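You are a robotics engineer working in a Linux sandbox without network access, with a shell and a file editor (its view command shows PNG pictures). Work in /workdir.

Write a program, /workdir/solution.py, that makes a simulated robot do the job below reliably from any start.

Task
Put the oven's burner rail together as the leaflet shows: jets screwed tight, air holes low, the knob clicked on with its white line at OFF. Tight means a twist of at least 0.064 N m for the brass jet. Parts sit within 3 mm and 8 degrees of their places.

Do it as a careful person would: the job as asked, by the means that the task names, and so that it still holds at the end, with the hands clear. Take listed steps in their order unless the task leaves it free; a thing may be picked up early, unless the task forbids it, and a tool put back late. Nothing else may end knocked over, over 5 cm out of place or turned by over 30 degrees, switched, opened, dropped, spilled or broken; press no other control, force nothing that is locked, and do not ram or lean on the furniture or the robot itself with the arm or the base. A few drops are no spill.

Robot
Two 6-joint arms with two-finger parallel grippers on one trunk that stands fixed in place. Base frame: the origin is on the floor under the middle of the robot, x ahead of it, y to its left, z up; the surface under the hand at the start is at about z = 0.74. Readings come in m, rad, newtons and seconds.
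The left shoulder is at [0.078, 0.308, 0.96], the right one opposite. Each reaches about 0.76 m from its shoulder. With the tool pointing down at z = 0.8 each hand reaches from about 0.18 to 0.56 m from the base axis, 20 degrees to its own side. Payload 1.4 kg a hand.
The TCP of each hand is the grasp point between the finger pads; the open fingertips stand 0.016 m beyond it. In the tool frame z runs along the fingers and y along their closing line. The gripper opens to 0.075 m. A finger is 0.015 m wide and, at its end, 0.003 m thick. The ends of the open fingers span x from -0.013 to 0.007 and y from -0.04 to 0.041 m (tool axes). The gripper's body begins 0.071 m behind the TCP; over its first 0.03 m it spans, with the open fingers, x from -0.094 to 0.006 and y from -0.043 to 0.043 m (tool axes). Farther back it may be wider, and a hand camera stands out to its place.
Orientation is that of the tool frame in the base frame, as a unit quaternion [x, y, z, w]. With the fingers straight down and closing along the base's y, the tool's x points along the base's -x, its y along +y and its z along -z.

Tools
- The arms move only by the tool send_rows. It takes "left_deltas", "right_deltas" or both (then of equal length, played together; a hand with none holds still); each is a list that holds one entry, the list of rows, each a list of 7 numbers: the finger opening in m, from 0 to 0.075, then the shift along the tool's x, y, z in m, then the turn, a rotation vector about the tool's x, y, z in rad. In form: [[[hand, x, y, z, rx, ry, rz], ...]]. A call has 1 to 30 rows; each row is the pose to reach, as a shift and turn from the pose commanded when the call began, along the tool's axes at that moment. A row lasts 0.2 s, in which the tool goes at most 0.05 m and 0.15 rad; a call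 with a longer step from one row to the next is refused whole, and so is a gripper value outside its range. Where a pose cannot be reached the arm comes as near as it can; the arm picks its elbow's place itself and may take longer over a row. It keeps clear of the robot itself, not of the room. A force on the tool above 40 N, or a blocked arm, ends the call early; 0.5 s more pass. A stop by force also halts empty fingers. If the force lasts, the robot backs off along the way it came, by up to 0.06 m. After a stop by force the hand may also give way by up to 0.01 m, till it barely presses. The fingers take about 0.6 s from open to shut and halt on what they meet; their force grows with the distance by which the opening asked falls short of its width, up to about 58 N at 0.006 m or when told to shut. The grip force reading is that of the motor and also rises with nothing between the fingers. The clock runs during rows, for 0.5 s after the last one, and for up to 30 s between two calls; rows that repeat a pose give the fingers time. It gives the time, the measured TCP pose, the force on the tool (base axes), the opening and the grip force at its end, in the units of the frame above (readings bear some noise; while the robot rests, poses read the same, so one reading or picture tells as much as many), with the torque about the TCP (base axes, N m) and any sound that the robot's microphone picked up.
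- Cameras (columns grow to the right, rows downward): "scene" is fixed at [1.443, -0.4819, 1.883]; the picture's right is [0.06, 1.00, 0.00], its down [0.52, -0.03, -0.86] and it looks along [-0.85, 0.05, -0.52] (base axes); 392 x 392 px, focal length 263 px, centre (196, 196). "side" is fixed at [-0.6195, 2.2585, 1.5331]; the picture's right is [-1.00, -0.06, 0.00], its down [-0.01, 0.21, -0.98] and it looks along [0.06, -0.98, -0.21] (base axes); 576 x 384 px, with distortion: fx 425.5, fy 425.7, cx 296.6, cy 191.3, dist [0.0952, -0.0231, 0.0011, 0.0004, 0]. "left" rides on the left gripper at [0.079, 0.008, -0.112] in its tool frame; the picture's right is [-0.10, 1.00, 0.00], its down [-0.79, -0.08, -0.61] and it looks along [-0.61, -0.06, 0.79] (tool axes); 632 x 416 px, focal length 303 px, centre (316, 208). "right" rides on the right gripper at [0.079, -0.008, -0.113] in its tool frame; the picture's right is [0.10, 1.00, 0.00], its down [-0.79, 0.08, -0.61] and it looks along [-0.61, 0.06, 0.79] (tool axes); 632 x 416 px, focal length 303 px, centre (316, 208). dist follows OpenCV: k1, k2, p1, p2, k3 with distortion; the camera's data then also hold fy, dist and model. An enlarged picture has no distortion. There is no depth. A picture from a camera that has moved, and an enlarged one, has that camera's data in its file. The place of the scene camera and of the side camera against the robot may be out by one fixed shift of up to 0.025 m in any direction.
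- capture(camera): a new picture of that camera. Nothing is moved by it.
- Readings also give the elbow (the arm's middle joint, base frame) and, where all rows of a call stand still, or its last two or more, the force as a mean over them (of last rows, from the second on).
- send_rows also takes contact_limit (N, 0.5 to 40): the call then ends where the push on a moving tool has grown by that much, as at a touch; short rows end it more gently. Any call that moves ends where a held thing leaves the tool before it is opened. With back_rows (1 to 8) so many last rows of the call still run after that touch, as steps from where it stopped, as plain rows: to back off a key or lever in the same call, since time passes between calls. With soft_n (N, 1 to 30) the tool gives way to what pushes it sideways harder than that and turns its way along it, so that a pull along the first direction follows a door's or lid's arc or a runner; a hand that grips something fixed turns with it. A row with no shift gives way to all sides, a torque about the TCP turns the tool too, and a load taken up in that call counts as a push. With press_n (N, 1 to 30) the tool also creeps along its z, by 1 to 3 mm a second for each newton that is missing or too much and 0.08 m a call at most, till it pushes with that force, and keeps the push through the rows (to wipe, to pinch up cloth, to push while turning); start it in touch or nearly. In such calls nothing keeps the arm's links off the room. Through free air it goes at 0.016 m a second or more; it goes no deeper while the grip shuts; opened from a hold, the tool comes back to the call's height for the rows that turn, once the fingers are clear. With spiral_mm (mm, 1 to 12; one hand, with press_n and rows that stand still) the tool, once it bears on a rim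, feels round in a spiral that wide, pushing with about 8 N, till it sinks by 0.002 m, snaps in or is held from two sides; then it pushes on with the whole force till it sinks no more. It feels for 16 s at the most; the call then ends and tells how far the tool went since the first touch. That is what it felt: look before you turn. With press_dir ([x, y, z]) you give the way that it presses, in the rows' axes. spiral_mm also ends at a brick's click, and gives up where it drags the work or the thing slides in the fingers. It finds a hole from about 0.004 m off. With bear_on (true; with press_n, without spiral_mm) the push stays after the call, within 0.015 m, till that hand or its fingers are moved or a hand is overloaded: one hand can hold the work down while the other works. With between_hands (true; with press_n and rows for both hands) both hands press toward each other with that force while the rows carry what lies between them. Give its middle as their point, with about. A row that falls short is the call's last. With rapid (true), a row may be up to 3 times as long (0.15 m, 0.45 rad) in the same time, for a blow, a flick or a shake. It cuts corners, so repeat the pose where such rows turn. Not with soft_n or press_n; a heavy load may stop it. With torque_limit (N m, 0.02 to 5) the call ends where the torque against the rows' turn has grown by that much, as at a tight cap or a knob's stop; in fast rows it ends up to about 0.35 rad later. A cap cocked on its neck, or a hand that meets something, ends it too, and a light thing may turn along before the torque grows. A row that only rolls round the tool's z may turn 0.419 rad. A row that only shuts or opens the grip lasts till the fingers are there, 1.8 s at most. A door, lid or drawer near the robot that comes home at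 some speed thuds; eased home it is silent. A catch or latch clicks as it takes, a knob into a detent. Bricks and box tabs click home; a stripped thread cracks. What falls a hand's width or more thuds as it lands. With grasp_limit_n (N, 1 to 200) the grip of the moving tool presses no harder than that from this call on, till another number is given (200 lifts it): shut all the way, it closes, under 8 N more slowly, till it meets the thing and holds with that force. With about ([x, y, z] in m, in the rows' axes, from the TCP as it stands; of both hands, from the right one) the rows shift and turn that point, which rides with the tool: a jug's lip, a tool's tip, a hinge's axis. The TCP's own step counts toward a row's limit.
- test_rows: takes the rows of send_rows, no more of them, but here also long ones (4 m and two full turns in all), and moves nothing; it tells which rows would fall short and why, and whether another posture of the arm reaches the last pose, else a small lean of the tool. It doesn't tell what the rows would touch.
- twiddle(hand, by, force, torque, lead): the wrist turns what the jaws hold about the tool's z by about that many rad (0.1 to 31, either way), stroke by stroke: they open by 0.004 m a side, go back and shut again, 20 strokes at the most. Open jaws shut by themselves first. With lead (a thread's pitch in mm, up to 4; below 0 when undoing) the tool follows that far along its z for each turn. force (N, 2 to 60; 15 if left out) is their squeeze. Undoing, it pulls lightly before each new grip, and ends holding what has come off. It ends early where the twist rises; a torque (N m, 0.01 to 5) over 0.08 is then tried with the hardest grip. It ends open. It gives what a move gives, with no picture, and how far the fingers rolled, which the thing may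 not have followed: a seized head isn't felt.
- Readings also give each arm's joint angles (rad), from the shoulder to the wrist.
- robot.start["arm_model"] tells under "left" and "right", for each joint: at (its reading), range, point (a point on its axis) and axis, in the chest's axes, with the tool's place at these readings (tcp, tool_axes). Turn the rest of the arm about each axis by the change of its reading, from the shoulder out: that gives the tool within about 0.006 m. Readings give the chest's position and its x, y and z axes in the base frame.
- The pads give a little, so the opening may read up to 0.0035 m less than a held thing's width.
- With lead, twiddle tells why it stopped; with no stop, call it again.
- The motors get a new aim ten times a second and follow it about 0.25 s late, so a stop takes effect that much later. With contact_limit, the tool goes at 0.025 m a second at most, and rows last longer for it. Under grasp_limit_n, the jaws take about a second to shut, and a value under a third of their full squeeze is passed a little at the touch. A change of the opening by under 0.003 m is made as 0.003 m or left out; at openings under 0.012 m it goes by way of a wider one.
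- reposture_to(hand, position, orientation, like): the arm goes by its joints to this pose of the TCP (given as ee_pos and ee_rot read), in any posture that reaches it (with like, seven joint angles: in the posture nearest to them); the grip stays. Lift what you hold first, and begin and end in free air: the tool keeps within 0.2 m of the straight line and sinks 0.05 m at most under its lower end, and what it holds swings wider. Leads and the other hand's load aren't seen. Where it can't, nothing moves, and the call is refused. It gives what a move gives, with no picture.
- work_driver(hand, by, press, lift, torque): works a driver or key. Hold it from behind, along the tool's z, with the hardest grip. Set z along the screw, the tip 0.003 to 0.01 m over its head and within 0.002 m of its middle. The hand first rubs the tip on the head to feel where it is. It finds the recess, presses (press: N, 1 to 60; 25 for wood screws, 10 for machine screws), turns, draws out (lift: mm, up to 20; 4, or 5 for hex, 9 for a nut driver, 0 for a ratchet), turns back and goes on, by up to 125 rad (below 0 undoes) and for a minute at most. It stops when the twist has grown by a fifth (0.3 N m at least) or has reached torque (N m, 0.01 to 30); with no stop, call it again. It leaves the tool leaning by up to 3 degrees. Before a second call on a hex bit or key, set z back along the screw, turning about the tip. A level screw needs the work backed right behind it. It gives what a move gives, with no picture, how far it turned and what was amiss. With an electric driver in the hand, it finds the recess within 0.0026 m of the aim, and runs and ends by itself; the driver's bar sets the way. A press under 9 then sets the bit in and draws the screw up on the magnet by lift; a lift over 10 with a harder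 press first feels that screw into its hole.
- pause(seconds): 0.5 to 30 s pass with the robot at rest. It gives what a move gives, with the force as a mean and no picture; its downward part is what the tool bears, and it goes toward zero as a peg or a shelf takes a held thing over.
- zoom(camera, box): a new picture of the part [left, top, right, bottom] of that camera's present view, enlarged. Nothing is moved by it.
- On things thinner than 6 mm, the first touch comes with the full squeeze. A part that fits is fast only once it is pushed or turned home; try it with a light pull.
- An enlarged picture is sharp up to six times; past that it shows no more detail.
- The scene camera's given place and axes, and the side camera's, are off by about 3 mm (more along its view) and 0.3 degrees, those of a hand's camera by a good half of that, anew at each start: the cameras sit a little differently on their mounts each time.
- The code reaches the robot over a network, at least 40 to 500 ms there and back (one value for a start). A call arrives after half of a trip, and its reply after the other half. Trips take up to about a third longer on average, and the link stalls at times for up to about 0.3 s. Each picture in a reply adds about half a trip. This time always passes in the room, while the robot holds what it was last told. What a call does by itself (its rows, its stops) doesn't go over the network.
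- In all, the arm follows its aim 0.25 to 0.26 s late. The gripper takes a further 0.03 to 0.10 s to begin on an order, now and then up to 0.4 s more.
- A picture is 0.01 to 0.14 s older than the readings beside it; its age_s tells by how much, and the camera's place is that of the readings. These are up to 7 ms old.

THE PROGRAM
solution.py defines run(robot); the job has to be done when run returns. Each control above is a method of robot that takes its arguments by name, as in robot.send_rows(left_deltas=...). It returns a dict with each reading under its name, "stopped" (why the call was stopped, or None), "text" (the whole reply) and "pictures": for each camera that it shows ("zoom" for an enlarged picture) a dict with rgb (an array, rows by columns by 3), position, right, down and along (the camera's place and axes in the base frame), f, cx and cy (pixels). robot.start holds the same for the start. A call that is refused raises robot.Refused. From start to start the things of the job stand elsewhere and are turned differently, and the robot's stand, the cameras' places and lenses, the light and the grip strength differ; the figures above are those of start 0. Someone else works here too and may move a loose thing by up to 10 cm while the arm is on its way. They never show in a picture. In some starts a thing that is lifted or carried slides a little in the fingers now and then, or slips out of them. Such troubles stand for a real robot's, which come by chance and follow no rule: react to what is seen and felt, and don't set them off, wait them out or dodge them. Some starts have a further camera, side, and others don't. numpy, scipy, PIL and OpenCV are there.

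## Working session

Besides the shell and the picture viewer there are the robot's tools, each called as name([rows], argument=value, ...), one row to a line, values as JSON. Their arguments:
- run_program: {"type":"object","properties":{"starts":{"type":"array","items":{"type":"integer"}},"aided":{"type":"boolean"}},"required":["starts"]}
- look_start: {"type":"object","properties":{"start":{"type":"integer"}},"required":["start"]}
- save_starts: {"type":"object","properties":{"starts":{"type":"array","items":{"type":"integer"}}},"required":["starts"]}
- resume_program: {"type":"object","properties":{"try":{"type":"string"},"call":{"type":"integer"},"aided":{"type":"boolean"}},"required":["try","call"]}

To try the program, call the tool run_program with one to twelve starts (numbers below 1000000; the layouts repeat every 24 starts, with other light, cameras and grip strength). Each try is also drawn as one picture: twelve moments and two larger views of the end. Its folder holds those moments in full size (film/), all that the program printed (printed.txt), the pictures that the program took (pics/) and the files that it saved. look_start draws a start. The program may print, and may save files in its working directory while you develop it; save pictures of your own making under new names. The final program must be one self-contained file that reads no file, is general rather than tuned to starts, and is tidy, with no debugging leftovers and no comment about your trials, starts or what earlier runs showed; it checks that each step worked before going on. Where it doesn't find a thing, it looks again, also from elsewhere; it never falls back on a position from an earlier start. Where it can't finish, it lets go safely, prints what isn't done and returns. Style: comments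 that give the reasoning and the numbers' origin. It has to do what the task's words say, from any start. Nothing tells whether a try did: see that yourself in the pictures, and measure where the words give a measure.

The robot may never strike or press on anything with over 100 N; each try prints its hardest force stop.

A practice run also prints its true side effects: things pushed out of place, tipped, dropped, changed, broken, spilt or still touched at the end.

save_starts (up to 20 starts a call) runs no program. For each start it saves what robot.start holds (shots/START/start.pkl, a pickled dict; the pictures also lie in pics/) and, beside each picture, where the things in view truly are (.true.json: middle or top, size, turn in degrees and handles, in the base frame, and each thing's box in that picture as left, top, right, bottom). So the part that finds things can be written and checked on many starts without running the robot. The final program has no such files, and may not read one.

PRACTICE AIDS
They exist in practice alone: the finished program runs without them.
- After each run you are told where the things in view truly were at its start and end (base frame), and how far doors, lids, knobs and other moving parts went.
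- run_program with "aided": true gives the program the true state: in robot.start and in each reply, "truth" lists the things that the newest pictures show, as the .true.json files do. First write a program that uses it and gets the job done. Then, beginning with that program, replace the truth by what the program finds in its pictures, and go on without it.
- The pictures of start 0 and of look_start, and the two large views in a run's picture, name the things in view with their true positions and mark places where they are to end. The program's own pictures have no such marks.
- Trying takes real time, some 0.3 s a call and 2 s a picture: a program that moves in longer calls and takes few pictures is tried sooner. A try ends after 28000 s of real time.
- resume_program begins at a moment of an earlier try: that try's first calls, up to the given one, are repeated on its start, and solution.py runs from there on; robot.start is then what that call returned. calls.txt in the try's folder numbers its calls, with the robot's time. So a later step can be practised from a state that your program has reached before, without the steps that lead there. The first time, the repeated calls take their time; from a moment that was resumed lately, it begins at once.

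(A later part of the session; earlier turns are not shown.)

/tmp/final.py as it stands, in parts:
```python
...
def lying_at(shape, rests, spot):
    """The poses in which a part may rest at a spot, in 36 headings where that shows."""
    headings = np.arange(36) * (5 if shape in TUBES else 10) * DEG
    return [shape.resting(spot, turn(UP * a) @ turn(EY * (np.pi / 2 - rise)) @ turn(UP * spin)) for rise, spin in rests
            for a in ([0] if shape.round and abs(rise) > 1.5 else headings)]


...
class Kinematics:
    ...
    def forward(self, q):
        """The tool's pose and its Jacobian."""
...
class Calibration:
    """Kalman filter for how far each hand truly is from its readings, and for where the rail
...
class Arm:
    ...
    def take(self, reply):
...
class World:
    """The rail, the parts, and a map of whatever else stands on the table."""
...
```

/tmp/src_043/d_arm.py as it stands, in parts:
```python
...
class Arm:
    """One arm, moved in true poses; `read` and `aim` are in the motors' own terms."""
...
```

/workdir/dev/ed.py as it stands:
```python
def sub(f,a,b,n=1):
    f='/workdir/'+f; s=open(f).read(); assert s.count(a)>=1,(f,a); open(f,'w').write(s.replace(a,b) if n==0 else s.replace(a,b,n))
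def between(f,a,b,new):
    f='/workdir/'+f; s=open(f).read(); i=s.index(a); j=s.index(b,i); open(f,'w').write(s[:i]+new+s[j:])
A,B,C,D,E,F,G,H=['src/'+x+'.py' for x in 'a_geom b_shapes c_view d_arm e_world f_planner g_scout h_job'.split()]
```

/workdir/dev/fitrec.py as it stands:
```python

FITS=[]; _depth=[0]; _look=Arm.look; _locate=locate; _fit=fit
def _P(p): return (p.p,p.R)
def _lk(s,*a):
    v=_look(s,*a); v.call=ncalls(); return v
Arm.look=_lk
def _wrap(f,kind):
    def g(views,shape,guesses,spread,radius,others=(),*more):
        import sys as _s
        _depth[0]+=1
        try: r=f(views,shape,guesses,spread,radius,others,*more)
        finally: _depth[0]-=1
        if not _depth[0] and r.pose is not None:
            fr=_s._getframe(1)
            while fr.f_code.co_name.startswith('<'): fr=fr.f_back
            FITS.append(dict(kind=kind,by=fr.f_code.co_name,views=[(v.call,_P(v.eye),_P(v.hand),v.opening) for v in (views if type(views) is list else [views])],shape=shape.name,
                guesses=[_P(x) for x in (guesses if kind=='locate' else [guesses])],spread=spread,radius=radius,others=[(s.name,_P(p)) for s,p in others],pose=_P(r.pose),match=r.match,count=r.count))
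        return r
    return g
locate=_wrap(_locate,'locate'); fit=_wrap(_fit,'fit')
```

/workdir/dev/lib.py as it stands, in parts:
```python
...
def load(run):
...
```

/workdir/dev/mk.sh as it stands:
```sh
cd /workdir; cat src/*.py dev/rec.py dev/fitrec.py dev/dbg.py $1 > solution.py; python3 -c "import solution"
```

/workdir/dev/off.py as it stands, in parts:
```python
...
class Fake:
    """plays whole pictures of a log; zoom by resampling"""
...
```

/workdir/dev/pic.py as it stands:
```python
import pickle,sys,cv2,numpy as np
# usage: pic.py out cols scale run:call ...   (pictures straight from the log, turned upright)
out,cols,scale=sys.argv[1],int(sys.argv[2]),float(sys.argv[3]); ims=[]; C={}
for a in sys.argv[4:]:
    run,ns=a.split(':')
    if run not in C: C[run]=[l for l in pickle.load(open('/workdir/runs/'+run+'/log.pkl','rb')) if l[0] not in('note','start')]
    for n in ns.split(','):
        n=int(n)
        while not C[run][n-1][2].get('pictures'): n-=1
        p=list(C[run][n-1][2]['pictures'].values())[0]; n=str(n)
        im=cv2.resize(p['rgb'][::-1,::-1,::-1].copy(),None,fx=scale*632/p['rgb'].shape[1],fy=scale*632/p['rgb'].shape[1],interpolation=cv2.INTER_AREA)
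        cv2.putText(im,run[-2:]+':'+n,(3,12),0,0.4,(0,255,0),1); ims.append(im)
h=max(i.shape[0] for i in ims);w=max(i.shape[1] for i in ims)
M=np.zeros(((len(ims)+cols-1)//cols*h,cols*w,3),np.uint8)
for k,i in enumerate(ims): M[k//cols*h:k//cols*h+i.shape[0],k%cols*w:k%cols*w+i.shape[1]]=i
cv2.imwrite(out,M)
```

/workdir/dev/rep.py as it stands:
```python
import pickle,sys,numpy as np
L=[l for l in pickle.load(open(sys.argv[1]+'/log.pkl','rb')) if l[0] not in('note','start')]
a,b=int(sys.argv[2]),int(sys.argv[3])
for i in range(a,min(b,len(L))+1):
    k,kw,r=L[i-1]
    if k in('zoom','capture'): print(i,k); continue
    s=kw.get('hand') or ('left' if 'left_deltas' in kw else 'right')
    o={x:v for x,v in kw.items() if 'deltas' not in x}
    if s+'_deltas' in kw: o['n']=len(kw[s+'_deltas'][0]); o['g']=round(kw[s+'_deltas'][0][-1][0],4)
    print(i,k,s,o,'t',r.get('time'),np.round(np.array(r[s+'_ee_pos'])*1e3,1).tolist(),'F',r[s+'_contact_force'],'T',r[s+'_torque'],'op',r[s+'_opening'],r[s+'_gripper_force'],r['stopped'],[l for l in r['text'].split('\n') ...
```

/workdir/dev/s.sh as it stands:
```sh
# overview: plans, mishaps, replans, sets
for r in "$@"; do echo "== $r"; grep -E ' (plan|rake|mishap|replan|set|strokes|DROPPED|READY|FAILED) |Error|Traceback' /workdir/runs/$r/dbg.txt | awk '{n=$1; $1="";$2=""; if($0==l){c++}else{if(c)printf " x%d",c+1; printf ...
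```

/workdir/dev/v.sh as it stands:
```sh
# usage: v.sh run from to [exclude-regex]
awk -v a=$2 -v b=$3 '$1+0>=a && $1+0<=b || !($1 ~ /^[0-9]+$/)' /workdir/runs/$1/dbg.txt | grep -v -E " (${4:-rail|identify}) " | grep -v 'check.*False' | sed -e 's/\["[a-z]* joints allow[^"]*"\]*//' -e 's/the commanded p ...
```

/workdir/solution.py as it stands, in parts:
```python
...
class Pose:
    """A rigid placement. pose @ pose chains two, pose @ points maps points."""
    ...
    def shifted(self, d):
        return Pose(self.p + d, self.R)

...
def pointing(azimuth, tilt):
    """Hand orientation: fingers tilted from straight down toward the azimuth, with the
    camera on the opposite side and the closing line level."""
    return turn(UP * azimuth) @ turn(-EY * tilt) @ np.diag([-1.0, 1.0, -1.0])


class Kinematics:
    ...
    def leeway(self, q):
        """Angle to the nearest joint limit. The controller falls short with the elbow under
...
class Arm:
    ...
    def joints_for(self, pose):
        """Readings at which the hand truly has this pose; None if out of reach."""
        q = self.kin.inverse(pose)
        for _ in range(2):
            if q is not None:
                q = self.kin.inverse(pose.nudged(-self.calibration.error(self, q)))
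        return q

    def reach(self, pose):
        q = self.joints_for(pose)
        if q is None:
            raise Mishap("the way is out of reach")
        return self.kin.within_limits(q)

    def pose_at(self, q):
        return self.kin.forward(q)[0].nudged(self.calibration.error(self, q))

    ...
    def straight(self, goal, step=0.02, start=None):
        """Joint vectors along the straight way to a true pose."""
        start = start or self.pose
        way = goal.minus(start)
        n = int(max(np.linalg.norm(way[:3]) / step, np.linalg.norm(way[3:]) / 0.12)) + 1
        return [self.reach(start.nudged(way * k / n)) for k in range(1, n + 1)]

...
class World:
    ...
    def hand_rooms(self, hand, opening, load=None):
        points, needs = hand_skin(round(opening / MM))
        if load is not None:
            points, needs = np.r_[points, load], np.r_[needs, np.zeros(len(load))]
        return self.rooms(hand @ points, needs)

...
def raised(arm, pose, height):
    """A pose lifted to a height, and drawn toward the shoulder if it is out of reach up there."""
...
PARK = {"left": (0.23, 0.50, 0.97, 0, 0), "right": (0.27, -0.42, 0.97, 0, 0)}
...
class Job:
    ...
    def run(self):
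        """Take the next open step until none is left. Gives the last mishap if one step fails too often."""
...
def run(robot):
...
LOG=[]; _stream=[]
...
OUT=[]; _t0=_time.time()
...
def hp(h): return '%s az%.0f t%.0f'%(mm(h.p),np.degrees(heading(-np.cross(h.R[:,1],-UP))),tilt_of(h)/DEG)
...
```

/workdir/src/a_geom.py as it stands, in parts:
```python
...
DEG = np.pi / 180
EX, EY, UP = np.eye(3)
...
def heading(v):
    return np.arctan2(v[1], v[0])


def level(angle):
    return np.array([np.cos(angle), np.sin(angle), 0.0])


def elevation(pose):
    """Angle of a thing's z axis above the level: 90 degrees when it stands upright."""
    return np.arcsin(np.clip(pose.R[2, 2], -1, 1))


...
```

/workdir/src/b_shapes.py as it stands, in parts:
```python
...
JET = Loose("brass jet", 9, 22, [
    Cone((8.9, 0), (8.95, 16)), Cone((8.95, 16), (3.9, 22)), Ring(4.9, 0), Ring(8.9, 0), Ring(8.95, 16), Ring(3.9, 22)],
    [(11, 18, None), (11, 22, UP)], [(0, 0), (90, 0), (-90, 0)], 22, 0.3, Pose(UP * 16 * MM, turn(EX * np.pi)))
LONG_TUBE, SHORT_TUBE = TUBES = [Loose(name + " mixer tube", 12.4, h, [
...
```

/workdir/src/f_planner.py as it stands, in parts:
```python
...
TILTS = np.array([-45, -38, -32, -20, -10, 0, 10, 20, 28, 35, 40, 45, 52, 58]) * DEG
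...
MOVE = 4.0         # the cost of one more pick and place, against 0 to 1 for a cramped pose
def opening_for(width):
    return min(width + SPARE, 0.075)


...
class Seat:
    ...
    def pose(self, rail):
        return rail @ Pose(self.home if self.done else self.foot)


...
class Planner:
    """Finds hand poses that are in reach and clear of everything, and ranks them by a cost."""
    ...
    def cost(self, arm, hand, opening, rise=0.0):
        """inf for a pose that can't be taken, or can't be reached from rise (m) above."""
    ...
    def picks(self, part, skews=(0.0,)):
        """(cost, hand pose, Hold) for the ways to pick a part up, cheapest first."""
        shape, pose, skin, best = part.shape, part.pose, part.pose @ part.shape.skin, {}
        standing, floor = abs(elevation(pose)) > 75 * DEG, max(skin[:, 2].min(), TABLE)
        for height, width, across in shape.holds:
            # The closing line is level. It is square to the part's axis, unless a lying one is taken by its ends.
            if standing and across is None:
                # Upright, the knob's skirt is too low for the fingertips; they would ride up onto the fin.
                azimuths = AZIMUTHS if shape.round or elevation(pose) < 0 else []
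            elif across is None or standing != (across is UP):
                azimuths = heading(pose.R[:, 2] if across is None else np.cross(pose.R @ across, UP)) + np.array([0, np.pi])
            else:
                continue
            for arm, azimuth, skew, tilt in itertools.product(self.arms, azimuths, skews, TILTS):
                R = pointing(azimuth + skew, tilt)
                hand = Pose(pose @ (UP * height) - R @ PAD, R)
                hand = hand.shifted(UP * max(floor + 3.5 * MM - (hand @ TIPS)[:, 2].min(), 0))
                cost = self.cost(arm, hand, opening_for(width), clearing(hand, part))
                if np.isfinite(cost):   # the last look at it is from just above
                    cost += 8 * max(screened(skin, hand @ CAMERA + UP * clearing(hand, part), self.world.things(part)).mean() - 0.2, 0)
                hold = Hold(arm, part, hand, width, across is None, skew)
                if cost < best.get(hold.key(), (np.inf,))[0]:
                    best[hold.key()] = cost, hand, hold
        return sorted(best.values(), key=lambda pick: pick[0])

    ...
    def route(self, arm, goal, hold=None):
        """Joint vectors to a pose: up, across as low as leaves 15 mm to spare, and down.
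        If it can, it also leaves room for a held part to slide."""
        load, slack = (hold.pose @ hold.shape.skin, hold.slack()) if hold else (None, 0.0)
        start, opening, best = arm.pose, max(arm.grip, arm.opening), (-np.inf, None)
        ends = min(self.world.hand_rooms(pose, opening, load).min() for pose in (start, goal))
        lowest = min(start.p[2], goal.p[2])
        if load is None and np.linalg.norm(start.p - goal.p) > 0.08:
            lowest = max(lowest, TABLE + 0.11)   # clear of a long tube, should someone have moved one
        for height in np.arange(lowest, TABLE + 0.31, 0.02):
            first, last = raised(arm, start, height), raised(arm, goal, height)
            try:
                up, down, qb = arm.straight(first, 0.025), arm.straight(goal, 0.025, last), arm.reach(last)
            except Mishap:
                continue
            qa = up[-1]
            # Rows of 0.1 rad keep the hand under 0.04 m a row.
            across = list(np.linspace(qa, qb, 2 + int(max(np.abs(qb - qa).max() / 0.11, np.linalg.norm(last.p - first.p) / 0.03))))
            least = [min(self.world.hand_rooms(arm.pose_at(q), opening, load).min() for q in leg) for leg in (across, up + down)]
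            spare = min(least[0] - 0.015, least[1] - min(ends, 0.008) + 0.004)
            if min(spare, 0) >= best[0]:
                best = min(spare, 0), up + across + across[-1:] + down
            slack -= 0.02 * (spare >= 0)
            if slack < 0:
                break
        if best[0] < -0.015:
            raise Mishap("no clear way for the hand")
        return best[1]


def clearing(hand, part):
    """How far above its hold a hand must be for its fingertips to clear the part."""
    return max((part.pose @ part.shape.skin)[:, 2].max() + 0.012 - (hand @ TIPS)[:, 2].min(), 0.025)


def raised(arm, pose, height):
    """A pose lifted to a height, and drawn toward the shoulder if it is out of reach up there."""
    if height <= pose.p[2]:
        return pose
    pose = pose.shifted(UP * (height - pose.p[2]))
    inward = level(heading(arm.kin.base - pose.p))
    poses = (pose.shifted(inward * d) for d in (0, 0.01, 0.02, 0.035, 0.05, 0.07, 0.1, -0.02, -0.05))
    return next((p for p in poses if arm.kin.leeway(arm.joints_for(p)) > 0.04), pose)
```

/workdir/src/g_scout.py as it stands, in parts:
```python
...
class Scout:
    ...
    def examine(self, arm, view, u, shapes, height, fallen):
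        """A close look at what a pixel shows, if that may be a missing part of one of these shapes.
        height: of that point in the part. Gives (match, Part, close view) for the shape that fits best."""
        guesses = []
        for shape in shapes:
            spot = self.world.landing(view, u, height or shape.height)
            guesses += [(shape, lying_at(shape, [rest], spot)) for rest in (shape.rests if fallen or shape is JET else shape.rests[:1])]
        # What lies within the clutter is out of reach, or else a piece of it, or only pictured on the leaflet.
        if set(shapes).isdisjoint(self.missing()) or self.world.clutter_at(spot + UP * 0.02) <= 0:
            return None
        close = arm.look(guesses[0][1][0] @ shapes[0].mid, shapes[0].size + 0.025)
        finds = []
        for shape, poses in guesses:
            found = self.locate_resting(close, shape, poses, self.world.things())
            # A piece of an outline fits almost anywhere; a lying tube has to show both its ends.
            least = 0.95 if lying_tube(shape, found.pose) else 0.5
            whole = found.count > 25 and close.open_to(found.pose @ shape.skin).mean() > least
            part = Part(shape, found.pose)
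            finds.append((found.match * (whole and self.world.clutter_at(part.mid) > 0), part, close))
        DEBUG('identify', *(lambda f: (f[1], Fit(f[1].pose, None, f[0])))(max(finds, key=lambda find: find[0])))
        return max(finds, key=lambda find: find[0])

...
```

```bash
cd /workdir; T=14 sh dev/s.sh 045_start153; for s in 155 200 202 207 211; do echo "== $s"; grep -n mishap runs/045_start$s/dbg.txt | cut -c1-220; done; W=190 sh dev/v.sh 045_start153 165 214 'rail|identify|vote|stroke0|stroke1' | head -50
```

```text
== 045_start153

54 plan L brje [294,209,760] az-114 t35 w18
65 set [392,308,762] az135 t-38 el90
75 plan L brje [397,305,763] az-0 t20 w18
106 strokes L [450,198,803] az69 t-0 .. [450,195,803] az-85 t-0
161 plan L brje [302,110,760] az35 t10 w22
171 set [301,98,763] az-30 t0 el0
180 plan L brje [298,108,761] az-119 t40 w18
191 mishap stopped in row 3 (L hand): the held thing left the tool; the commanded pose is now the me
206 plan R brje [313,102,760] az-44 t40 w18
213 replan [0. 0. 0.] [0. 0. 0.]
213 mishap no clear way for the hand
== 155
439:614 1579s mishap the fingers didn't close on the large burner head as planned
== 200
271:398 1038s mishap the hand doesn't come to its place
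== 202
195:282 734s mishap stopped in row 6 (right hand): the force on the tool passed its limit at 40 N (the readings are from after the stop); the commanded pose is now the measured one
268:399 1070s mishap the last jet isn't down and tight
== 207
211:303 836s mishap the fingers didn't close on the brass jet as planned
268:379 1034s mishap stopped in row 5 (right hand): the force on the tool passed its limit at 40 N (the readings are from after the stop); the commanded pose is now the measured one
== 211
441:630 1650s mishap stopped in row 4 (left hand): the held thing left the tool; the commanded pose is now the measured one
166 411s settle [0.7,-0.6,0.3] w-0.14 op40
167 411s check brje 0.62 n107 [306.7,117.4,748.0] el0 (True,) true[314.0,121.0,749.0] y124 t90
169 417s settle [0.6,-0.4,0.6] w-0.39 op40
170 419s grip 21.3 36.9
171 420s set [301.4,98.4,763.0] az-30 t0 el0
174 433s settle [-1.0,0.5,-0.9] w0.81 op21
175 433s hold 0.69 change [-1.0,0.9,3.8] [0.4,-1.4,0.4] at [1.0,-9.4,18.0]
176 437s at [-2.4,1.6,-2.6] [-0.1,0.6,-0.1] F[-2.2,1.6,-2.1] T[-0.04,-0.01,0.03] op21.3  
180 441s check brje 0.77 n106 [295.8,102.8,749.5] el0 (True,) true[305.0,107.0,749.0] y-30 t90
180 441s plan left brje [298.8,108.1,761.0] az-119 t40 w18
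185 484s settle [1.3,-0.1,0.4] w-0.06 op36
186 484s check brje 0.76 n122 [295.8,102.0,749.2] el0 (True,) true[305.0,107.0,749.0] y-30 t90
188 490s settle [-0.5,-0.3,0.8] w0.01 op36
189 492s grip 16.8 37.1
191 494s mishap stopped in row 3 (left hand): the held thing left the tool; 
206 520s plan right brje [313.9,102.2,760.3] az-44 t40 w18
212 571s settle [0.5,-0.4,-0.7] w0.75 op36
213 571s check brje 0.37 n119 [318.0,98.7,752.8] el-1 (True,) true[326.0,104.0,750.0] y14 t130
213 571s replan [0. 0. 0.] [0. 0. 0.]
213 571s mishap no clear way for the hand
214 573s mishap no clear way for the hand
214 573s mishap no clear way for the hand
214 573s mishap no clear way for the hand
214 573s mishap no clear way for the hand
214 573s mishap no clear way for the hand
214 573s mishap no clear way for the hand
214 573s mishap no clear way for the hand
214 573s mishap no clear way for the hand
214 573s mishap no clear way for the hand
214 573s mishap no clear way for the hand
214 573s mishap no clear way for the hand
214 573s mishap no clear way for the hand
214 573s mishap no clear way for the hand
214 573s mishap no clear way for the hand
214 573s mishap no clear way for the hand
214 573s mishap no clear way for the hand
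214 573s mishap no clear way for the hand
214 573s mishap no clear way for the hand
214 573s mishap no clear way for the hand
214 573s mishap no clear way for the hand
214 573s mishap no clear way for the hand
214 573s mishap no clear way for the hand
214 573s mishap no clear way for the hand
214 573s mishap no clear way for the hand
214 573s mishap no clear way for the hand
214 573s mishap no clear way for the hand
```

```bash
cd /workdir; export OMP_NUM_THREADS=1; cat dev/off.py; python3 dev/rep.py runs/045_start153 204 214 | cut -c1-200; python3 dev/pic.py /tmp/a.png 2 0.9 045_start153:209,210,213,186
```

```text
import pickle,sys,glob,json,time
for f in sorted(glob.glob('/workdir/src/[a-h]_*.py')): exec(compile(open(f).read(),f,'exec'))
np.set_printoptions(linewidth=200,suppress=True,precision=1)
def DEBUG(*a): pass
class Fake:
    """plays whole pictures of a log; zoom by resampling"""
    def __init__(s,run):
        s.L=pickle.load(open(run+'/log.pkl','rb')); s.start=s.L[0][2]; s.nz=0
    def stops(s):
        last=s.start
        for k,a,r in s.L[1:]:
            if k=='note': continue
            if 'left_ee_pos' in r: last=r
            if k=='capture': s.pic=r['pictures'][a['camera']]; yield a['camera'],last
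    def capture(s,camera): return {'pictures':{camera:s.pic}}
    def zoom(s,camera,box):
        s.nz+=1
        p=s.pic;l,t,r,b=box;k=632/(r-l)
        im=cv2.resize(p['rgb'][t:b,l:r],None,fx=k,fy=k,interpolation=cv2.INTER_CUBIC)
        return {'pictures':{'zoom':dict(p,rgb=im,f=p['f']*k,cx=(p['cx']-l)*k,cy=(p['cy']-t)*k)}}
def truth(start):
    th={}
    for f in glob.glob(f'/workdir/shots/{start%24}/pics/*.true.json'):
        for t in json.load(open(f))['things']: th[(t['name'],tuple(t.get('centre',t.get('top'))))]=t
    return list(th.values())
def draw(view,items,txt=''):
    im=view.rgb[...,::-1].copy()
    for shape,pose in items:
        for p in view.outline(shape,pose,[(s,q) for s,q in items if q is not pose],spacing=5)[1]: cv2.circle(im,(int(p[0]*8),int(p[1]*8)),5,(0,255,0),-1,cv2.LINE_AA,3)
    im=im[::-1,::-1].copy(); cv2.putText(im,txt,(3,14),0,.5,(255,255,0),1); return im
def sheet(ims,cols,scale=1,out='/tmp/m1.png'):
    ims=[cv2.resize(i,None,fx=scale,fy=scale,interpolation=cv2.INTER_AREA) for i in ims]
    h=max(i.shape[0] for i in ims);w=max(i.shape[1] for i in ims);M=np.zeros((-(-len(ims)//cols)*h,cols*w,3),np.uint8)
    for k,i in enumerate(ims): M[k//cols*h:k//cols*h+i.shape[0],k%cols*w:k%cols*w+i.shape[1]]=i
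    cv2.imwrite(out,M)
def surveyed(st,verbose=False):
    R=Fake(f'/workdir/runs/020_start{st}'); cal=Calibration(); W=World(cal); S=Scout(W); A={s:Arm(R,s,cal) for s in('left','right')}
    views=[];o=''
    for side,last in R.stops():
        arm=A[side]; arm.take(last); v=arm.look(); F=S.sight_rail(arm,[v]); o+=' %d'%(F is not None)
        if side in cal.sighted: views.append(v)
    return R,W,A,views,o
def drawq(view,shape,pose,others=(),txt=''):
    """outline coloured by how well each point matches: green good, red off, blue no edge"""
    im=view.rgb[...,::-1].copy(); pts,u,n=view.outline(shape,pose,others); size=view.pixel_size(pose@shape.mid)
    off,h=view.find_edges(u,n,3,shape.yellow(pts)); err=np.hypot(0.4,0.12*MM/size)
    for p,o,hh in zip(u,off,h): cv2.circle(im,(int(p[0]*8),int(p[1]*8)),12,(255,0,0) if hh<0.07 else (0,255,0) if abs(o)<1.5*err else (0,0,255),-1,cv2.LINE_AA,3)
    im=im[::-1,::-1].copy(); cv2.putText(im,txt,(3,14),0,.5,(255,255,0),1); return im
204 pause right {'seconds': 0.6} t 520.2 [280.3, -428.4, 972.7] F [-0.1, -0.9, 0.1] T [0.02, 0.03, -0.02] op 0.075 0.1 None []
205 capture
206 zoom
207 send_rows left {'n': 20, 'g': 0.075} t 556.0 [238.5, 516.0, 971.4] F [-3.2, -1.4, -1.3] T [0.06, -0.02, 0.04] op 0.075 0.0 None ["left joints allow a turn about the tool's z of: [1.222, -3.142]"]
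208 send_rows right {'n': 29, 'g': 0.036} t 562.5 [305.4, 111.9, 824.0] F [-2.8, -9.7, -0.2] T [0.1, 0.07, 0.01] op 0.0361 0.1 None ["right joints allow a turn about the tool's z of: [0.0, -0.175]"]
209 pause right {'seconds': 0.6} t 563.7 [305.4, 111.5, 824.1] F [-4.0, -9.0, -0.3] T [0.11, 0.07, 0.03] op 0.0361 0.1 None []
210 capture
211 send_rows right {'n': 20, 'g': 0.036} t 569.7 [318.8, 119.7, 794.1] F [-0.3, -1.6, 0.2] T [0.03, -0.02, -0.02] op 0.0361 0.2 None ["right joints allow a turn about the tool's z of: [0.0, 0.0]"]
212 pause right {'seconds': 0.6} t 571.0 [318.9, 119.6, 794.1] F [-0.2, 1.4, -0.5] T [0.01, -0.02, -0.02] op 0.0361 0.0 None []
213 zoom
214 send_rows right {'n': 4, 'g': 0.036} t 572.8 [327.8, 139.8, 823.3] F [-0.9, -3.1, -1.1] T [-0.03, -0.01, 0.02] op 0.0361 0.1 None ["right joints allow a turn about the tool's z of: [0.0, 0.0]"]
```

View /tmp/a.png

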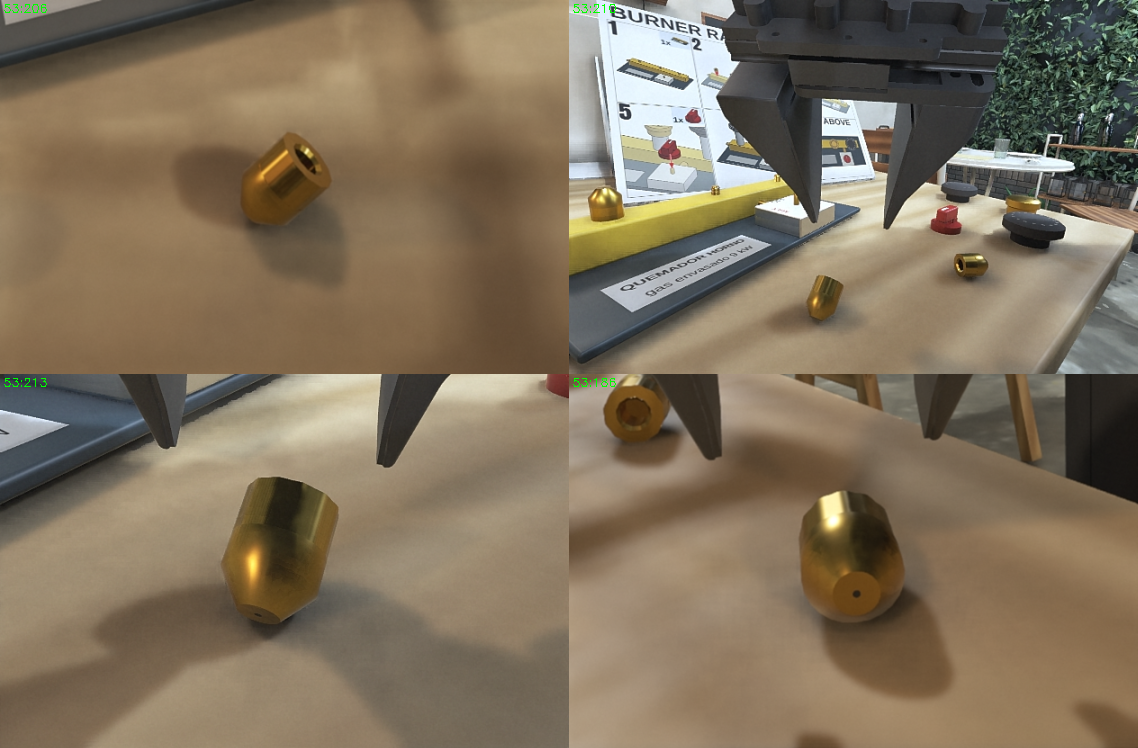

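```bash
cd /workdir; export OMP_NUM_THREADS=1; cat > dev/replay.py <<'E'
"""usage: exec this with RUN, N set: replays a dev run offline up to call N (uses that run's own solution.py); gives job, S (module)"""
import importlib.util,pickle,os,sys
def replay(run,n,path=None):
    spec=importlib.util.spec_from_file_location('S',path or f'/workdir/runs/{run}/solution.py'); S=importlib.util.module_from_spec(spec); spec.loader.exec_module(S)
    L=pickle.load(open(f'/workdir/runs/{run}/log.pkl','rb')); old=[l for l in L if l[0] not in('note','start')][:n]
    class Live(BaseException): pass
    class R:
        start=L[0][2]
        class Refused(Exception): pass
        def __getattr__(s,name):
            def g(**kw):
                if not old: raise Live()
                k,kw0,r=old.pop(0); assert k==name,(n-len(old),k,name); S.LOG.append((k,kw0,{a:b for a,b in r.items() if a!='pictures'})); return r
            return g
    S.LOG.append(L[0]); job=S.Job(R())
    try: job.run()
    except (Live,S.Halt): pass
    return job,S
E
cat > /tmp/t1.py <<'E'
exec(open('/workdir/dev/replay.py').read())
job,S=replay('045_start153',213)
import numpy as np
np.set_printoptions(precision=3,suppress=True)
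arm=job.arms[1]; P=job.planner
print(S.OUT[-3:]); print('q',arm.q,'limits',arm.kin.limits.T,'leeway',arm.kin.leeway(arm.q),S.hp(arm.pose))
*place,az,t=S.PARK['right']; goal=S.Pose(place,S.pointing(az,t)); start=arm.pose
for height in np.arange(.85,1.05,.02):
    first,last=S.raised(arm,start,height),S.raised(arm,goal,height)
    try: up,down,qb=arm.straight(first,.025),arm.straight(goal,.025,last),arm.reach(last)
    except S.Mishap as m: print(height,m); continue
    qa=up[-1]; across=list(np.linspace(qa,qb,20))
    print(round(height,2),first.p,qa,[min(job.world.hand_rooms(arm.pose_at(q),.036).min() for q in leg).round(3) for leg in (across,up+down)])
for h in (0,.01,.02,.03,.05,.08): print(h,arm.joints_for(start.shifted(S.UP*h)))
print(job.bound_for, P.troubled)
E
time python3 /tmp/t1.py
```

```text
['213 571s check brje 0.37 n119 [318.0,98.7,752.8] el-1 (True,) true[326.0,104.0,750.0] y14 t130', '213 571s replan [0. 0. 0.] [0. 0. 0.]', '213 571s mishap no clear way for the hand']
q [1.162 1.271 0.606 1.504 2.232 2.018] limits [[-2.583 -1.536  0.035 -1.536  0.035 -2.059]
 [ 3.019  2.059  3.054  1.536  3.107  2.059]] leeway 0.031889999999999974 [313.1, 102.6, 787.7] az-46 t40
0.85 the way is out of reach
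0.87 the way is out of reach
0.89 the way is out of reach
0.91 the way is out of reach
0.93 the way is out of reach
0.9500000000000001 the way is out of reach
0.9700000000000001 the way is out of reach
0.9900000000000001 the way is out of reach
1.0100000000000002 the way is out of reach
1.0300000000000002 the way is out of reach
1.0500000000000003 the way is out of reach
0 [1.164 1.265 0.615 1.503 2.232 2.02 ]
0.01 [1.164 1.257 0.591 1.535 2.232 2.02 ]
0.02 [1.164 1.252 0.562 1.569 2.232 2.02 ]
0.03 [1.164 1.25  0.525 1.607 2.232 2.02 ]
0.05 [1.164 1.266 0.413 1.703 2.232 2.02 ]
0.08 None
(<S.Arm object at 0x7f13dffa8910>, array([1.179, 1.128, 0.775, 1.468, 2.239, 1.987])) [(<S.Arm object at 0x7f13c98d8c20>, array([ 0.461,  0.356,  2.118,  0.691,  0.911, -1.733])), (<S.Arm object at 0x7f13dffa8910>, array([1.179, 1.128, 0.775, 1.468, 2.239, 1.987])), (<S.Arm object at 0x7f13dffa8910>, array([1.179, 1.128, 0.775, 1.468, 2.239, 1.987]))]
real	4m44.876s
user	4m43.916s
sys	0m0.598s
```

```bash
cd /workdir; W=200 sh dev/v.sh 045_start202 262 300 'rail|identify|vote'; python3 dev/rep.py runs/045_start202 279 284 | cut -c1-200; echo; W=200 sh dev/v.sh 045_start202 380 420 'rail|identify|vote'; echo;  W=200 sh dev/v.sh 045_start207 290 385 'rail|identify|vote' | cut -c1-150 | tail -42;  python3 dev/rep.py runs/045_start207 376 381 | cut -c1-200
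```

```text
263 679s stroke1 [0.5,0.6,1.2] [-0.1,-0.4,2.3] F[1.1,-0.3,0.8] T[0.01,0.06,-0.02] op16.5 (True,3) 
266 683s stroke0 [-0.7,-1.3,-0.9] [-0.1,-0.3,0.1] F[-8.0,4.4,0.1] T[-0.06,-0.03,-0.09] op16.5  
268 686s stroke1 [0.0,-0.2,-0.2] [-0.2,-0.3,4.3] F[4.4,-3.1,0.9] T[0.0,-0.04,0.03] op16.4 (True,1) 
273 690s standing middle jet 0.76 [-0.4,-0.1,-3.1] [0.4,-0.6,-0.0] true[560.0,130.0,789.0] y37 t0
273 690s plan right brje [413.2,132.9,759.8] az88 t45 w18
279 731s settle [4.2,-2.8,-5.0] w0.82 op36
280 731s check brje 0.74 n119 [412.2,144.1,749.3] el0 (True,) true[419.0,144.0,749.0] y-92 t90
282 734s mishap stopped in row 6 (right hand): the force on the tool passed its limit at 40 N (the readings are from after the stop); 
283 736s plan right brje [412.0,137.1,760.1] az88 t45 w18
288 766s settle [-0.7,1.3,2.7] w0.05 op36
289 766s check brje 0.75 n120 [413.0,143.2,748.7] el0 (True,) true[419.0,144.0,749.0] y-92 t90
291 772s settle [-1.5,-0.8,-1.3] w0.11 op36
292 774s grip 16.7 37.0
293 775s set [327.7,-0.5,762.5] az-15 t-32 el90
297 791s settle [-2.2,-0.8,-1.4] w0.82 op17
298 791s hold 0.75 change [-1.1,0.4,0.3] [0.3,0.4,0.3] at [-7.7,-1.1,20.4]
299 795s at [-0.0,1.5,2.2] [0.7,0.2,-0.0] F[-5.0,-4.0,0.9] T[0.06,0.02,0.01] op16.7  
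279 pause right {'seconds': 0.6} t 731.1 [421.3, 131.6, 784.1] F [0.6, 0.9, -0.2] T [-0.02, 0.04, 0.03] op 0.036 0.0 None []
280 zoom
281 send_rows right {'n': 19, 'g': 0.036} t 733.1 [419.6, 131.8, 759.9] F [-1.0, -0.5, 1.3] T [0.01, -0.14, -0.06] op 0.0358 0.1 stopped in row 6 (right hand): the force on the tool passed its limit a
282 reposture_to right {'hand': 'right', 'position': [0.4196, 0.1318, 0.7599], 'like': [0.766, 1.004, 0.0, 1.358, 0.169, 1.059, -0.525], 'orientation': [-0.6159501100615457, 0.6909440357995587, 0.2749
283 send_rows right {'n': 4, 'g': 0.036} t 735.6 [421.7, 133.2, 797.3] F [0.2, 0.3, -2.0] T [0.03, -0.08, -0.02] op 0.036 0.1 None ["right joints allow a turn about the tool's z of: [2.618, -1.571]", 
284 send_rows right {'n': 6, 'g': 0.036} t 757.9 [418.8, 132.7, 821.4] F [3.1, 1.5, -1.3] T [0.03, -0.03, -0.05] op 0.036 0.0 None ["right joints allow a turn about the tool's z of: [2.618, -1.571]", 

381 1026s stroke0 [-0.6,0.2,0.3] [-0.5,-0.4,-0.1] F[-4.4,4.5,1.3] T[-0.06,0.07,-0.07] op16.7  
382 1033s stroke1 [-0.8,0.1,1.4] [0.7,0.5,0.5] F[-10.6,2.0,0.0] T[0.11,0.11,0.11] op16.5 (False,18) 
385 1041s stroke0 [0.3,0.9,1.2] [-0.2,-0.5,0.1] F[-3.6,2.0,1.8] T[0.0,0.04,-0.04] op16.5  
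387 1048s stroke1 [1.2,-1.3,3.6] [-0.6,0.2,-1.5] F[-1.5,0.5,0.0] T[-0.02,-0.08,-0.02] op16.7 (True,13) 
391 1059s settle [-2.1,-2.8,1.6] w0.04 op36
393 1064s settle [-2.1,-1.6,2.0] w0.27 op36
394 1066s stroke0 [-3.2,-4.9,7.6] [-0.1,-0.4,-0.8] F[2.7,-3.1,0.8] T[0.05,0.04,0.01] op0.0  
399 1070s standing last jet 0.76 [-0.2,0.0,-3.5] [0.6,-0.7,0.0] true[560.0,45.0,789.0] y61 t0
399 1070s mishap the last jet isn't down and tight
400 1074s strokes left [549.7,42.2,801.2] az29 t40 .. [555.8,51.2,801.2] az-97 t40
404 1082s standing last jet 0.81 [-0.1,0.4,-3.2] [-0.8,0.0,0.0] true[560.0,45.0,789.0] y61 t0
408 1092s standing last jet 0.75 [0.2,-0.3,-3.8] [-0.2,-0.4,0.0] true[560.0,45.0,789.0] y61 t0
412 1101s standing last jet 0.78 [-0.2,-0.1,-3.4] [0.2,-1.2,0.0] true[560.0,45.0,789.0] y61 t0
412 1101s errors [[1.1,-1.9,0.3],[-0.8,-1.1,0.7],[-1.5,-1.1,0.4]]
414 1110s settle [-1.4,-1.0,1.4] w0.01 op36
415 1111s stroke0 [-1.6,-0.7,1.5] [0.1,-0.3,-0.1] F[1.4,0.0,0.4] T[0.01,0.02,0.02] op16.7  
417 1114s stroke1 [-3.8,-1.1,0.9] [-0.5,-0.3,1.6] F[2.4,-2.0,0.7] T[0.08,0.03,0.04] op16.2 (True,2) 

297 824s settle [-0.5,-0.9,-0.5] w0.15 op40
298 824s check brje 0.68 n100 [500.8,257.4,747.9] el0 (True,) true[506.0,261.0,749.0] y56 t90
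300 830s settle [0.9,-0.3,0.7] w-0.13 op40
301 832s grip 0.0 18.6
303 836s mishap the fingers didn't close on the brass jet as planned
315 856s plan left brje [424.6,312.4,760.6] az69 t35 w18
320 895s settle [1.3,0.1,1.2] w-0.08 op36
321 895s check brje 0.65 n124 [425.0,317.3,748.6] el0 (True,) true[431.0,319.0,749.0] y160 t90
323 902s settle [1.5,0.3,0.5] w0.23 op36
324 903s grip 16.5 37.3
325 904s set [404.2,90.9,761.4] az75 t-38 el90
328 916s settle [-0.7,0.5,-0.0] w0.54 op16
329 916s hold 0.79 change [0.0,-0.7,0.4] [-0.1,-0.0,-0.1] at [-4.9,0.5,20.4]
330 921s at [-0.6,-1.0,-0.7] [-0.5,-0.3,-0.1] F[-1.5,-0.2,-0.9] T[-0.05,0.0,-0.02] op16.5  
334 925s check brje 0.84 n87 [401.8,83.1,752.3] el89 (True,) true[411.0,86.0,751.0] y-150 t0
334 925s plan right brje [399.7,79.6,762.5] az60 t28 w18
340 947s settle [1.5,0.1,-2.0] w0.18 op36
341 947s check brje 0.79 n123 [403.1,83.6,751.9] el90 (True,) true[411.0,86.0,751.0] y-150 t0
343 953s settle [1.5,-1.4,-2.6] w0.34 op36
345 959s settle [2.2,0.9,1.7] w-0.04 op36
346 960s grip 16.9 37.5
350 971s settle [-1.3,-0.9,-3.1] w0.48 op17
352 971s hold 0.78 change [-1.2,-2.9,-0.8] [-0.1,-2.0,0.0] at [7.8,-1.3,20.4]
354 979s settle [1.0,1.2,1.9] w0.30 op17
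356 979s hold 0.77 change [0.2,-0.1,-0.1] [0.2,0.1,-0.0] at [8.0,-1.4,20.3]
358 987s settle [0.0,-1.1,0.4] w-0.47 op17
359 994s at [-1.4,0.6,0.4] [0.0,0.1,0.5] F[-12.3,-6.4,-3.3] T[0.06,-0.11,0.08] op16.9  
362 995s hold 0.81 change [-0.2,0.1,0.1] [-0.4,-1.1,0.0] at [7.8,-1.3,20.4]
362 995s seated last jet [0.5,0.3,3.2]
363 1002s at [2.4,1.6,6.8] [0.6,-0.6,0.4] F[-7.9,-3.5,-1.4] T[0.07,-0.06,0.08] op16.9  
366 1003s hold 0.83 change [-0.1,-0.0,0.0] [0.0,-0.4,-0.0] at [7.7,-1.4,20.4]
366 1003s seated last jet [1.4,0.7,6.1]
369 1013s settle [4.1,1.5,12.3] w-0.33 op17
371 1018s settle [0.5,0.3,-0.5] w-0.89 op17
373 1026s at [3.0,1.8,9.6] [0.6,-0.6,0.3] F[-4.0,-2.8,0.2] T[0.04,-0.02,0.06] op16.9  
376 1028s hold 0.82 change [-0.1,-0.0,0.1] [0.1,-0.1,0.0] at [7.6,-1.4,20.5]
376 1028s seated last jet [-0.5,0.8,8.6]
379 1034s mishap stopped in row 5 (right hand): the force on the tool passed its limit at 40 N (the readings are from after the stop); 
380 1036s set [398.5,-59.2,762.7] az30 t20 el90
383 1047s settle [-0.8,1.0,-0.2] w0.30 op17
384 1047s hold 0.73 change [-0.4,0.0,0.2] [0.1,-4.8,0.0] at [7.2,-1.3,20.7]
385 1051s at [-0.5,-0.5,-0.1] [0.1,-0.1,0.4] F[-3.1,-2.7,-0.4] T[0.02,-0.02,0.06] op16.7  
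376 zoom
377 send_rows right {'n': 2, 'g': 0.0} t 1031.0 [604.4, -40.4, 829.1] F [-12.1, -5.8, -1.7] T [0.05, -0.05, 0.01] op 0.0169 37.6 None ["right joints allow a turn about the tool's z of: [1.92, -2.094]"
378 send_rows right {'n': 18, 'g': 0.0} t 1033.0 [601.1, -41.3, 818.4] F [-6.7, -3.8, -3.4] T [0.01, 0.05, 0.07] op 0.0169 32.6 stopped in row 5 (right hand): the force on the tool passed its limit at
379 reposture_to right {'hand': 'right', 'position': [0.6011, -0.0413, 0.8184], 'like': [0.468, 1.286, 0.0, 0.461, 0.904, 1.665, 0.07], 'orientation': [-0.1799861416006246, 0.9519267044655256, 0.02099
380 send_rows right {'n': 5, 'g': 0.0} t 1035.7 [598.3, -42.1, 874.9] F [7.4, 4.7, 0.2] T [-0.05, 0.01, -0.03] op 0.0169 33.1 None ["right joints allow a turn about the tool's z of: [1.92, -2.094]", '
381 send_rows right {'n': 18, 'g': 0.0} t 1041.2 [405.6, -47.9, 796.3] F [4.5, 3.1, -1.5] T [-0.08, 0.03, 0.03] op 0.0167 31.7 None ["right joints allow a turn about the tool's z of: [1.92, -2.094]", 
```

```bash
cd /workdir; python3 - <<'E'
exec(open('/workdir/dev/ed.py').read())
s=open('src/f_planner.py').read(); i=s.index('def raised(')
open('src/f_planner.py','w').write(s[:i]+'''def raised(arm, pose, height):
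    """A pose lifted to a height. If it is out of reach up there, it is drawn toward the shoulder;
    failing that, the shoulder alone lifts it, which no other joint's limit can hinder."""
    lift = height - pose.p[2]
    if lift <= 0:
        return pose
    inward = level(heading(arm.kin.base - pose.p))
    for d in (0, 0.01, 0.02, 0.035, 0.05, 0.07, 0.1, -0.02, -0.05):
        if arm.kin.leeway(arm.joints_for(lifted := pose.shifted(UP * lift + inward * d))) > 0.04:
            return lifted
    q = arm.reach(pose)
    q[1] += lift / arm.kin.forward(q)[1][2, 1]
    return arm.pose_at(q)
''')
sub(F,"""            first, last = raised(arm, start, height), raised(arm, goal, height)
            try:
""","""            try:
                first, last = raised(arm, start, height), raised(arm, goal, height)
""")
sub(F,"""            elif across is None or standing != (across is UP):
""","""            elif across is None or (abs(elevation(pose)) < 15 * DEG if across is UP else standing):
""")
sub(F,"""                cost = self.cost(arm, hand, opening_for(width), clearing(hand, part))
""","""                cost = self.cost(arm, hand, opening_for(width), clearing(hand, part)) + 2 * MOVE * (across is UP)
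""")
sub(F,"""            # The closing line is level. It is square to the part's axis, unless a lying one is taken by its ends.
""","""            # The closing line is level, and square to the part's axis; as a last resort, a lying one is taken by its ends.
""")
sub(B,"[(0, 0), (90, 0), (-90, 0)], 22, 0.3,","[(0, 0), (90, 0), (-90, 0), (-40, 0)],\n    22, 0.3,")
sub(G,"""            guesses += [(shape, lying_at(shape, [rest], spot)) for rest in (shape.rests if fallen or shape is JET else shape.rests[:1])]
""","""            rests = shape.rests if fallen else shape.rests[:3 if shape is JET else 1]
            guesses += [(shape, lying_at(shape, [rest], spot)) for rest in rests]
""")
E
grep -n "raised(\|\.rise(" src/*.py | cut -c1-170
```

```text
src/f_planner.py:261:                first, last = raised(arm, start, height), raised(arm, goal, height)
src/f_planner.py:285:def raised(arm, pose, height):
src/h_job.py:52:        arm.follow(arm.straight(raised(arm, arm.pose, arm.pose.p[2] + height), 0.015))
src/h_job.py:125:        self.travel(arm, raised(arm, hand, hand.p[2] + above + 0.035))
src/h_job.py:152:            self.rise(arm, clearing(arm.pose, part) + 0.01)
src/h_job.py:171:        self.rise(arm, 0.025)
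src/h_job.py:180:        self.rise(arm, clearing(arm.pose, part) + 0.01)
src/h_job.py:213:        self.travel(arm, raised(arm, hand, hand.p[2] + seat.guide + 0.025 + hold.slack()))
src/h_job.py:246:                self.rise(arm, max(seat.guide - off[2], 0) + 0.006)
src/h_job.py:339:        self.rise(arm, 0.03)
src/h_job.py:363:        self.rise(arm, 0.03)
src/h_job.py:386:                    self.rise(arm, float(np.clip(TABLE + 0.2 - arm.pose.p[2], 0, 0.035)))
```

```bash
cd /workdir; export OMP_NUM_THREADS=1; python3 - <<'E'
exec(open('/workdir/dev/ed.py').read())
sub(F,"""    for d in (0, 0.01, 0.02, 0.035, 0.05, 0.07, 0.1, -0.02, -0.05):
        if arm.kin.leeway(arm.joints_for(lifted := pose.shifted(UP * lift + inward * d))) > 0.04:
""","""    least = min(0.5 * lift, 0.04)   # a short lift frees the fingers from a part; it had better be straight
    for d in (0, 0.01, 0.02, 0.035, 0.05, 0.07, 0.1, -0.02, -0.05):
        if arm.kin.leeway(arm.joints_for(lifted := pose.shifted(UP * lift + inward * d))) > least:
""")
E
cat > /tmp/t2.py <<'E'
exec(open('/workdir/dev/off.py').read())
np.set_printoptions(precision=3)
R=Fake('/workdir/runs/045_start153'); cal=Calibration(); W=World(cal); A=[Arm(R,s,cal) for s in('left','right')]; P=Planner(W,A)
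calls=[l for l in R.L if l[0] not in('note','start')]
A[1].take(calls[211][2]); arm=A[1]; print(arm.q)
*place,az,t=(0.27,-0.42,0.97,0,0)
qs=P.route(arm,Pose(place,pointing(az,t)))
for q in qs: print(q,arm.pose_at(q).p,round(arm.kin.leeway(q),3))
# all reachable poses can be left
rng=np.random.default_rng(0); bad=n=0
for _ in range(3000):
    arm=A[rng.integers(2)]; h=Pose((rng.uniform(.2,.7),rng.uniform(-.3,.6),rng.uniform(.76,.88)),pointing(rng.uniform(-3.14,3.14),rng.choice(TILTS)))
    q=arm.joints_for(h)
    if not 0.0<arm.kin.leeway(q)<.12: continue
    arm.q=q; arm.read=arm.kin.forward(q)[0]; n+=1
    *place,az,t=PARK[arm.side]
    try: P.route(arm,Pose(place,pointing(az,t)))
    except Mishap as m: bad+=1; print(arm.side,q,h.p,m)
print(n,bad)
E
time python3 /tmp/t2.py
```

```text
[1.162 1.271 0.606 1.504 2.232 2.018]
[1.165 1.156 0.757 1.47  2.23  2.021] [0.313 0.11  0.813] 0.039
[1.169 1.063 0.865 1.459 2.23  2.025] [0.307 0.1   0.831] 0.035
[1.173 0.98  0.947 1.462 2.229 2.029] [0.301 0.09  0.85 ] 0.03
[1.173 0.98  0.947 1.462 2.229 2.029] [0.301 0.09  0.85 ] 0.03
[1.102 0.939 0.985 1.454 2.2   1.922] [0.318 0.067 0.857] 0.082
[1.032 0.898 1.023 1.446 2.171 1.815] [0.334 0.043 0.865] 0.09
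[0.962 0.857 1.062 1.438 2.143 1.707] [0.347 0.019 0.872] 0.098
[0.892 0.816 1.1   1.43  2.114 1.6  ] [ 0.359 -0.007  0.88 ] 0.106
[0.822 0.775 1.139 1.422 2.086 1.492] [ 0.369 -0.032  0.887] 0.114
[0.751 0.734 1.177 1.414 2.057 1.385] [ 0.376 -0.059  0.895] 0.122
[0.681 0.692 1.215 1.406 2.028 1.277] [ 0.382 -0.085  0.903] 0.13
[0.611 0.651 1.254 1.398 2.    1.17 ] [ 0.386 -0.111  0.91 ] 0.138
[0.541 0.61  1.292 1.39  1.971 1.063] [ 0.388 -0.137  0.917] 0.146
[0.471 0.569 1.331 1.382 1.943 0.955] [ 0.388 -0.163  0.924] 0.154
[0.401 0.528 1.369 1.374 1.914 0.848] [ 0.387 -0.189  0.93 ] 0.162
[0.33  0.487 1.407 1.366 1.885 0.74 ] [ 0.384 -0.214  0.936] 0.17
[0.26  0.446 1.446 1.358 1.857 0.633] [ 0.379 -0.238  0.942] 0.178
[0.19  0.404 1.484 1.35  1.828 0.525] [ 0.373 -0.261  0.947] 0.186
[0.12  0.363 1.523 1.342 1.8   0.418] [ 0.365 -0.284  0.952] 0.194
[0.05  0.322 1.561 1.334 1.771 0.311] [ 0.356 -0.305  0.956] 0.202
[-0.02   0.281  1.599  1.326  1.742  0.203] [ 0.346 -0.326  0.96 ] 0.21
[-0.091  0.24   1.638  1.318  1.714  0.096] [ 0.335 -0.345  0.963] 0.218
[-0.161  0.199  1.676  1.31   1.685 -0.012] [ 0.323 -0.362  0.965] 0.226
[-0.231  0.157  1.715  1.302  1.657 -0.119] [ 0.31  -0.379  0.967] 0.234
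[-0.301  0.116  1.753  1.294  1.628 -0.227] [ 0.297 -0.394  0.969] 0.242
[-0.371  0.075  1.791  1.286  1.599 -0.334] [ 0.284 -0.408  0.97 ] 0.25
[-0.441  0.034  1.83   1.278  1.571 -0.441] [ 0.27 -0.42  0.97] 0.258
[-0.441  0.034  1.83   1.278  1.571 -0.441] [ 0.27 -0.42  0.97] 0.258
[-0.441  0.034  1.83   1.278  1.571 -0.441] [ 0.27 -0.42  0.97] 0.258
125 0
real	0m2.334s
user	0m2.083s
sys	0m0.153s
```

```bash
cd /workdir; sh dev/mk.sh; cp -r src /tmp/src_046; df -h /workdir /tmp | tail -2; du -sh runs
```

```text
/dev/vda        252G   19G   63G  23% /
/dev/vda        252G   19G   63G  23% /
17G	runs
```

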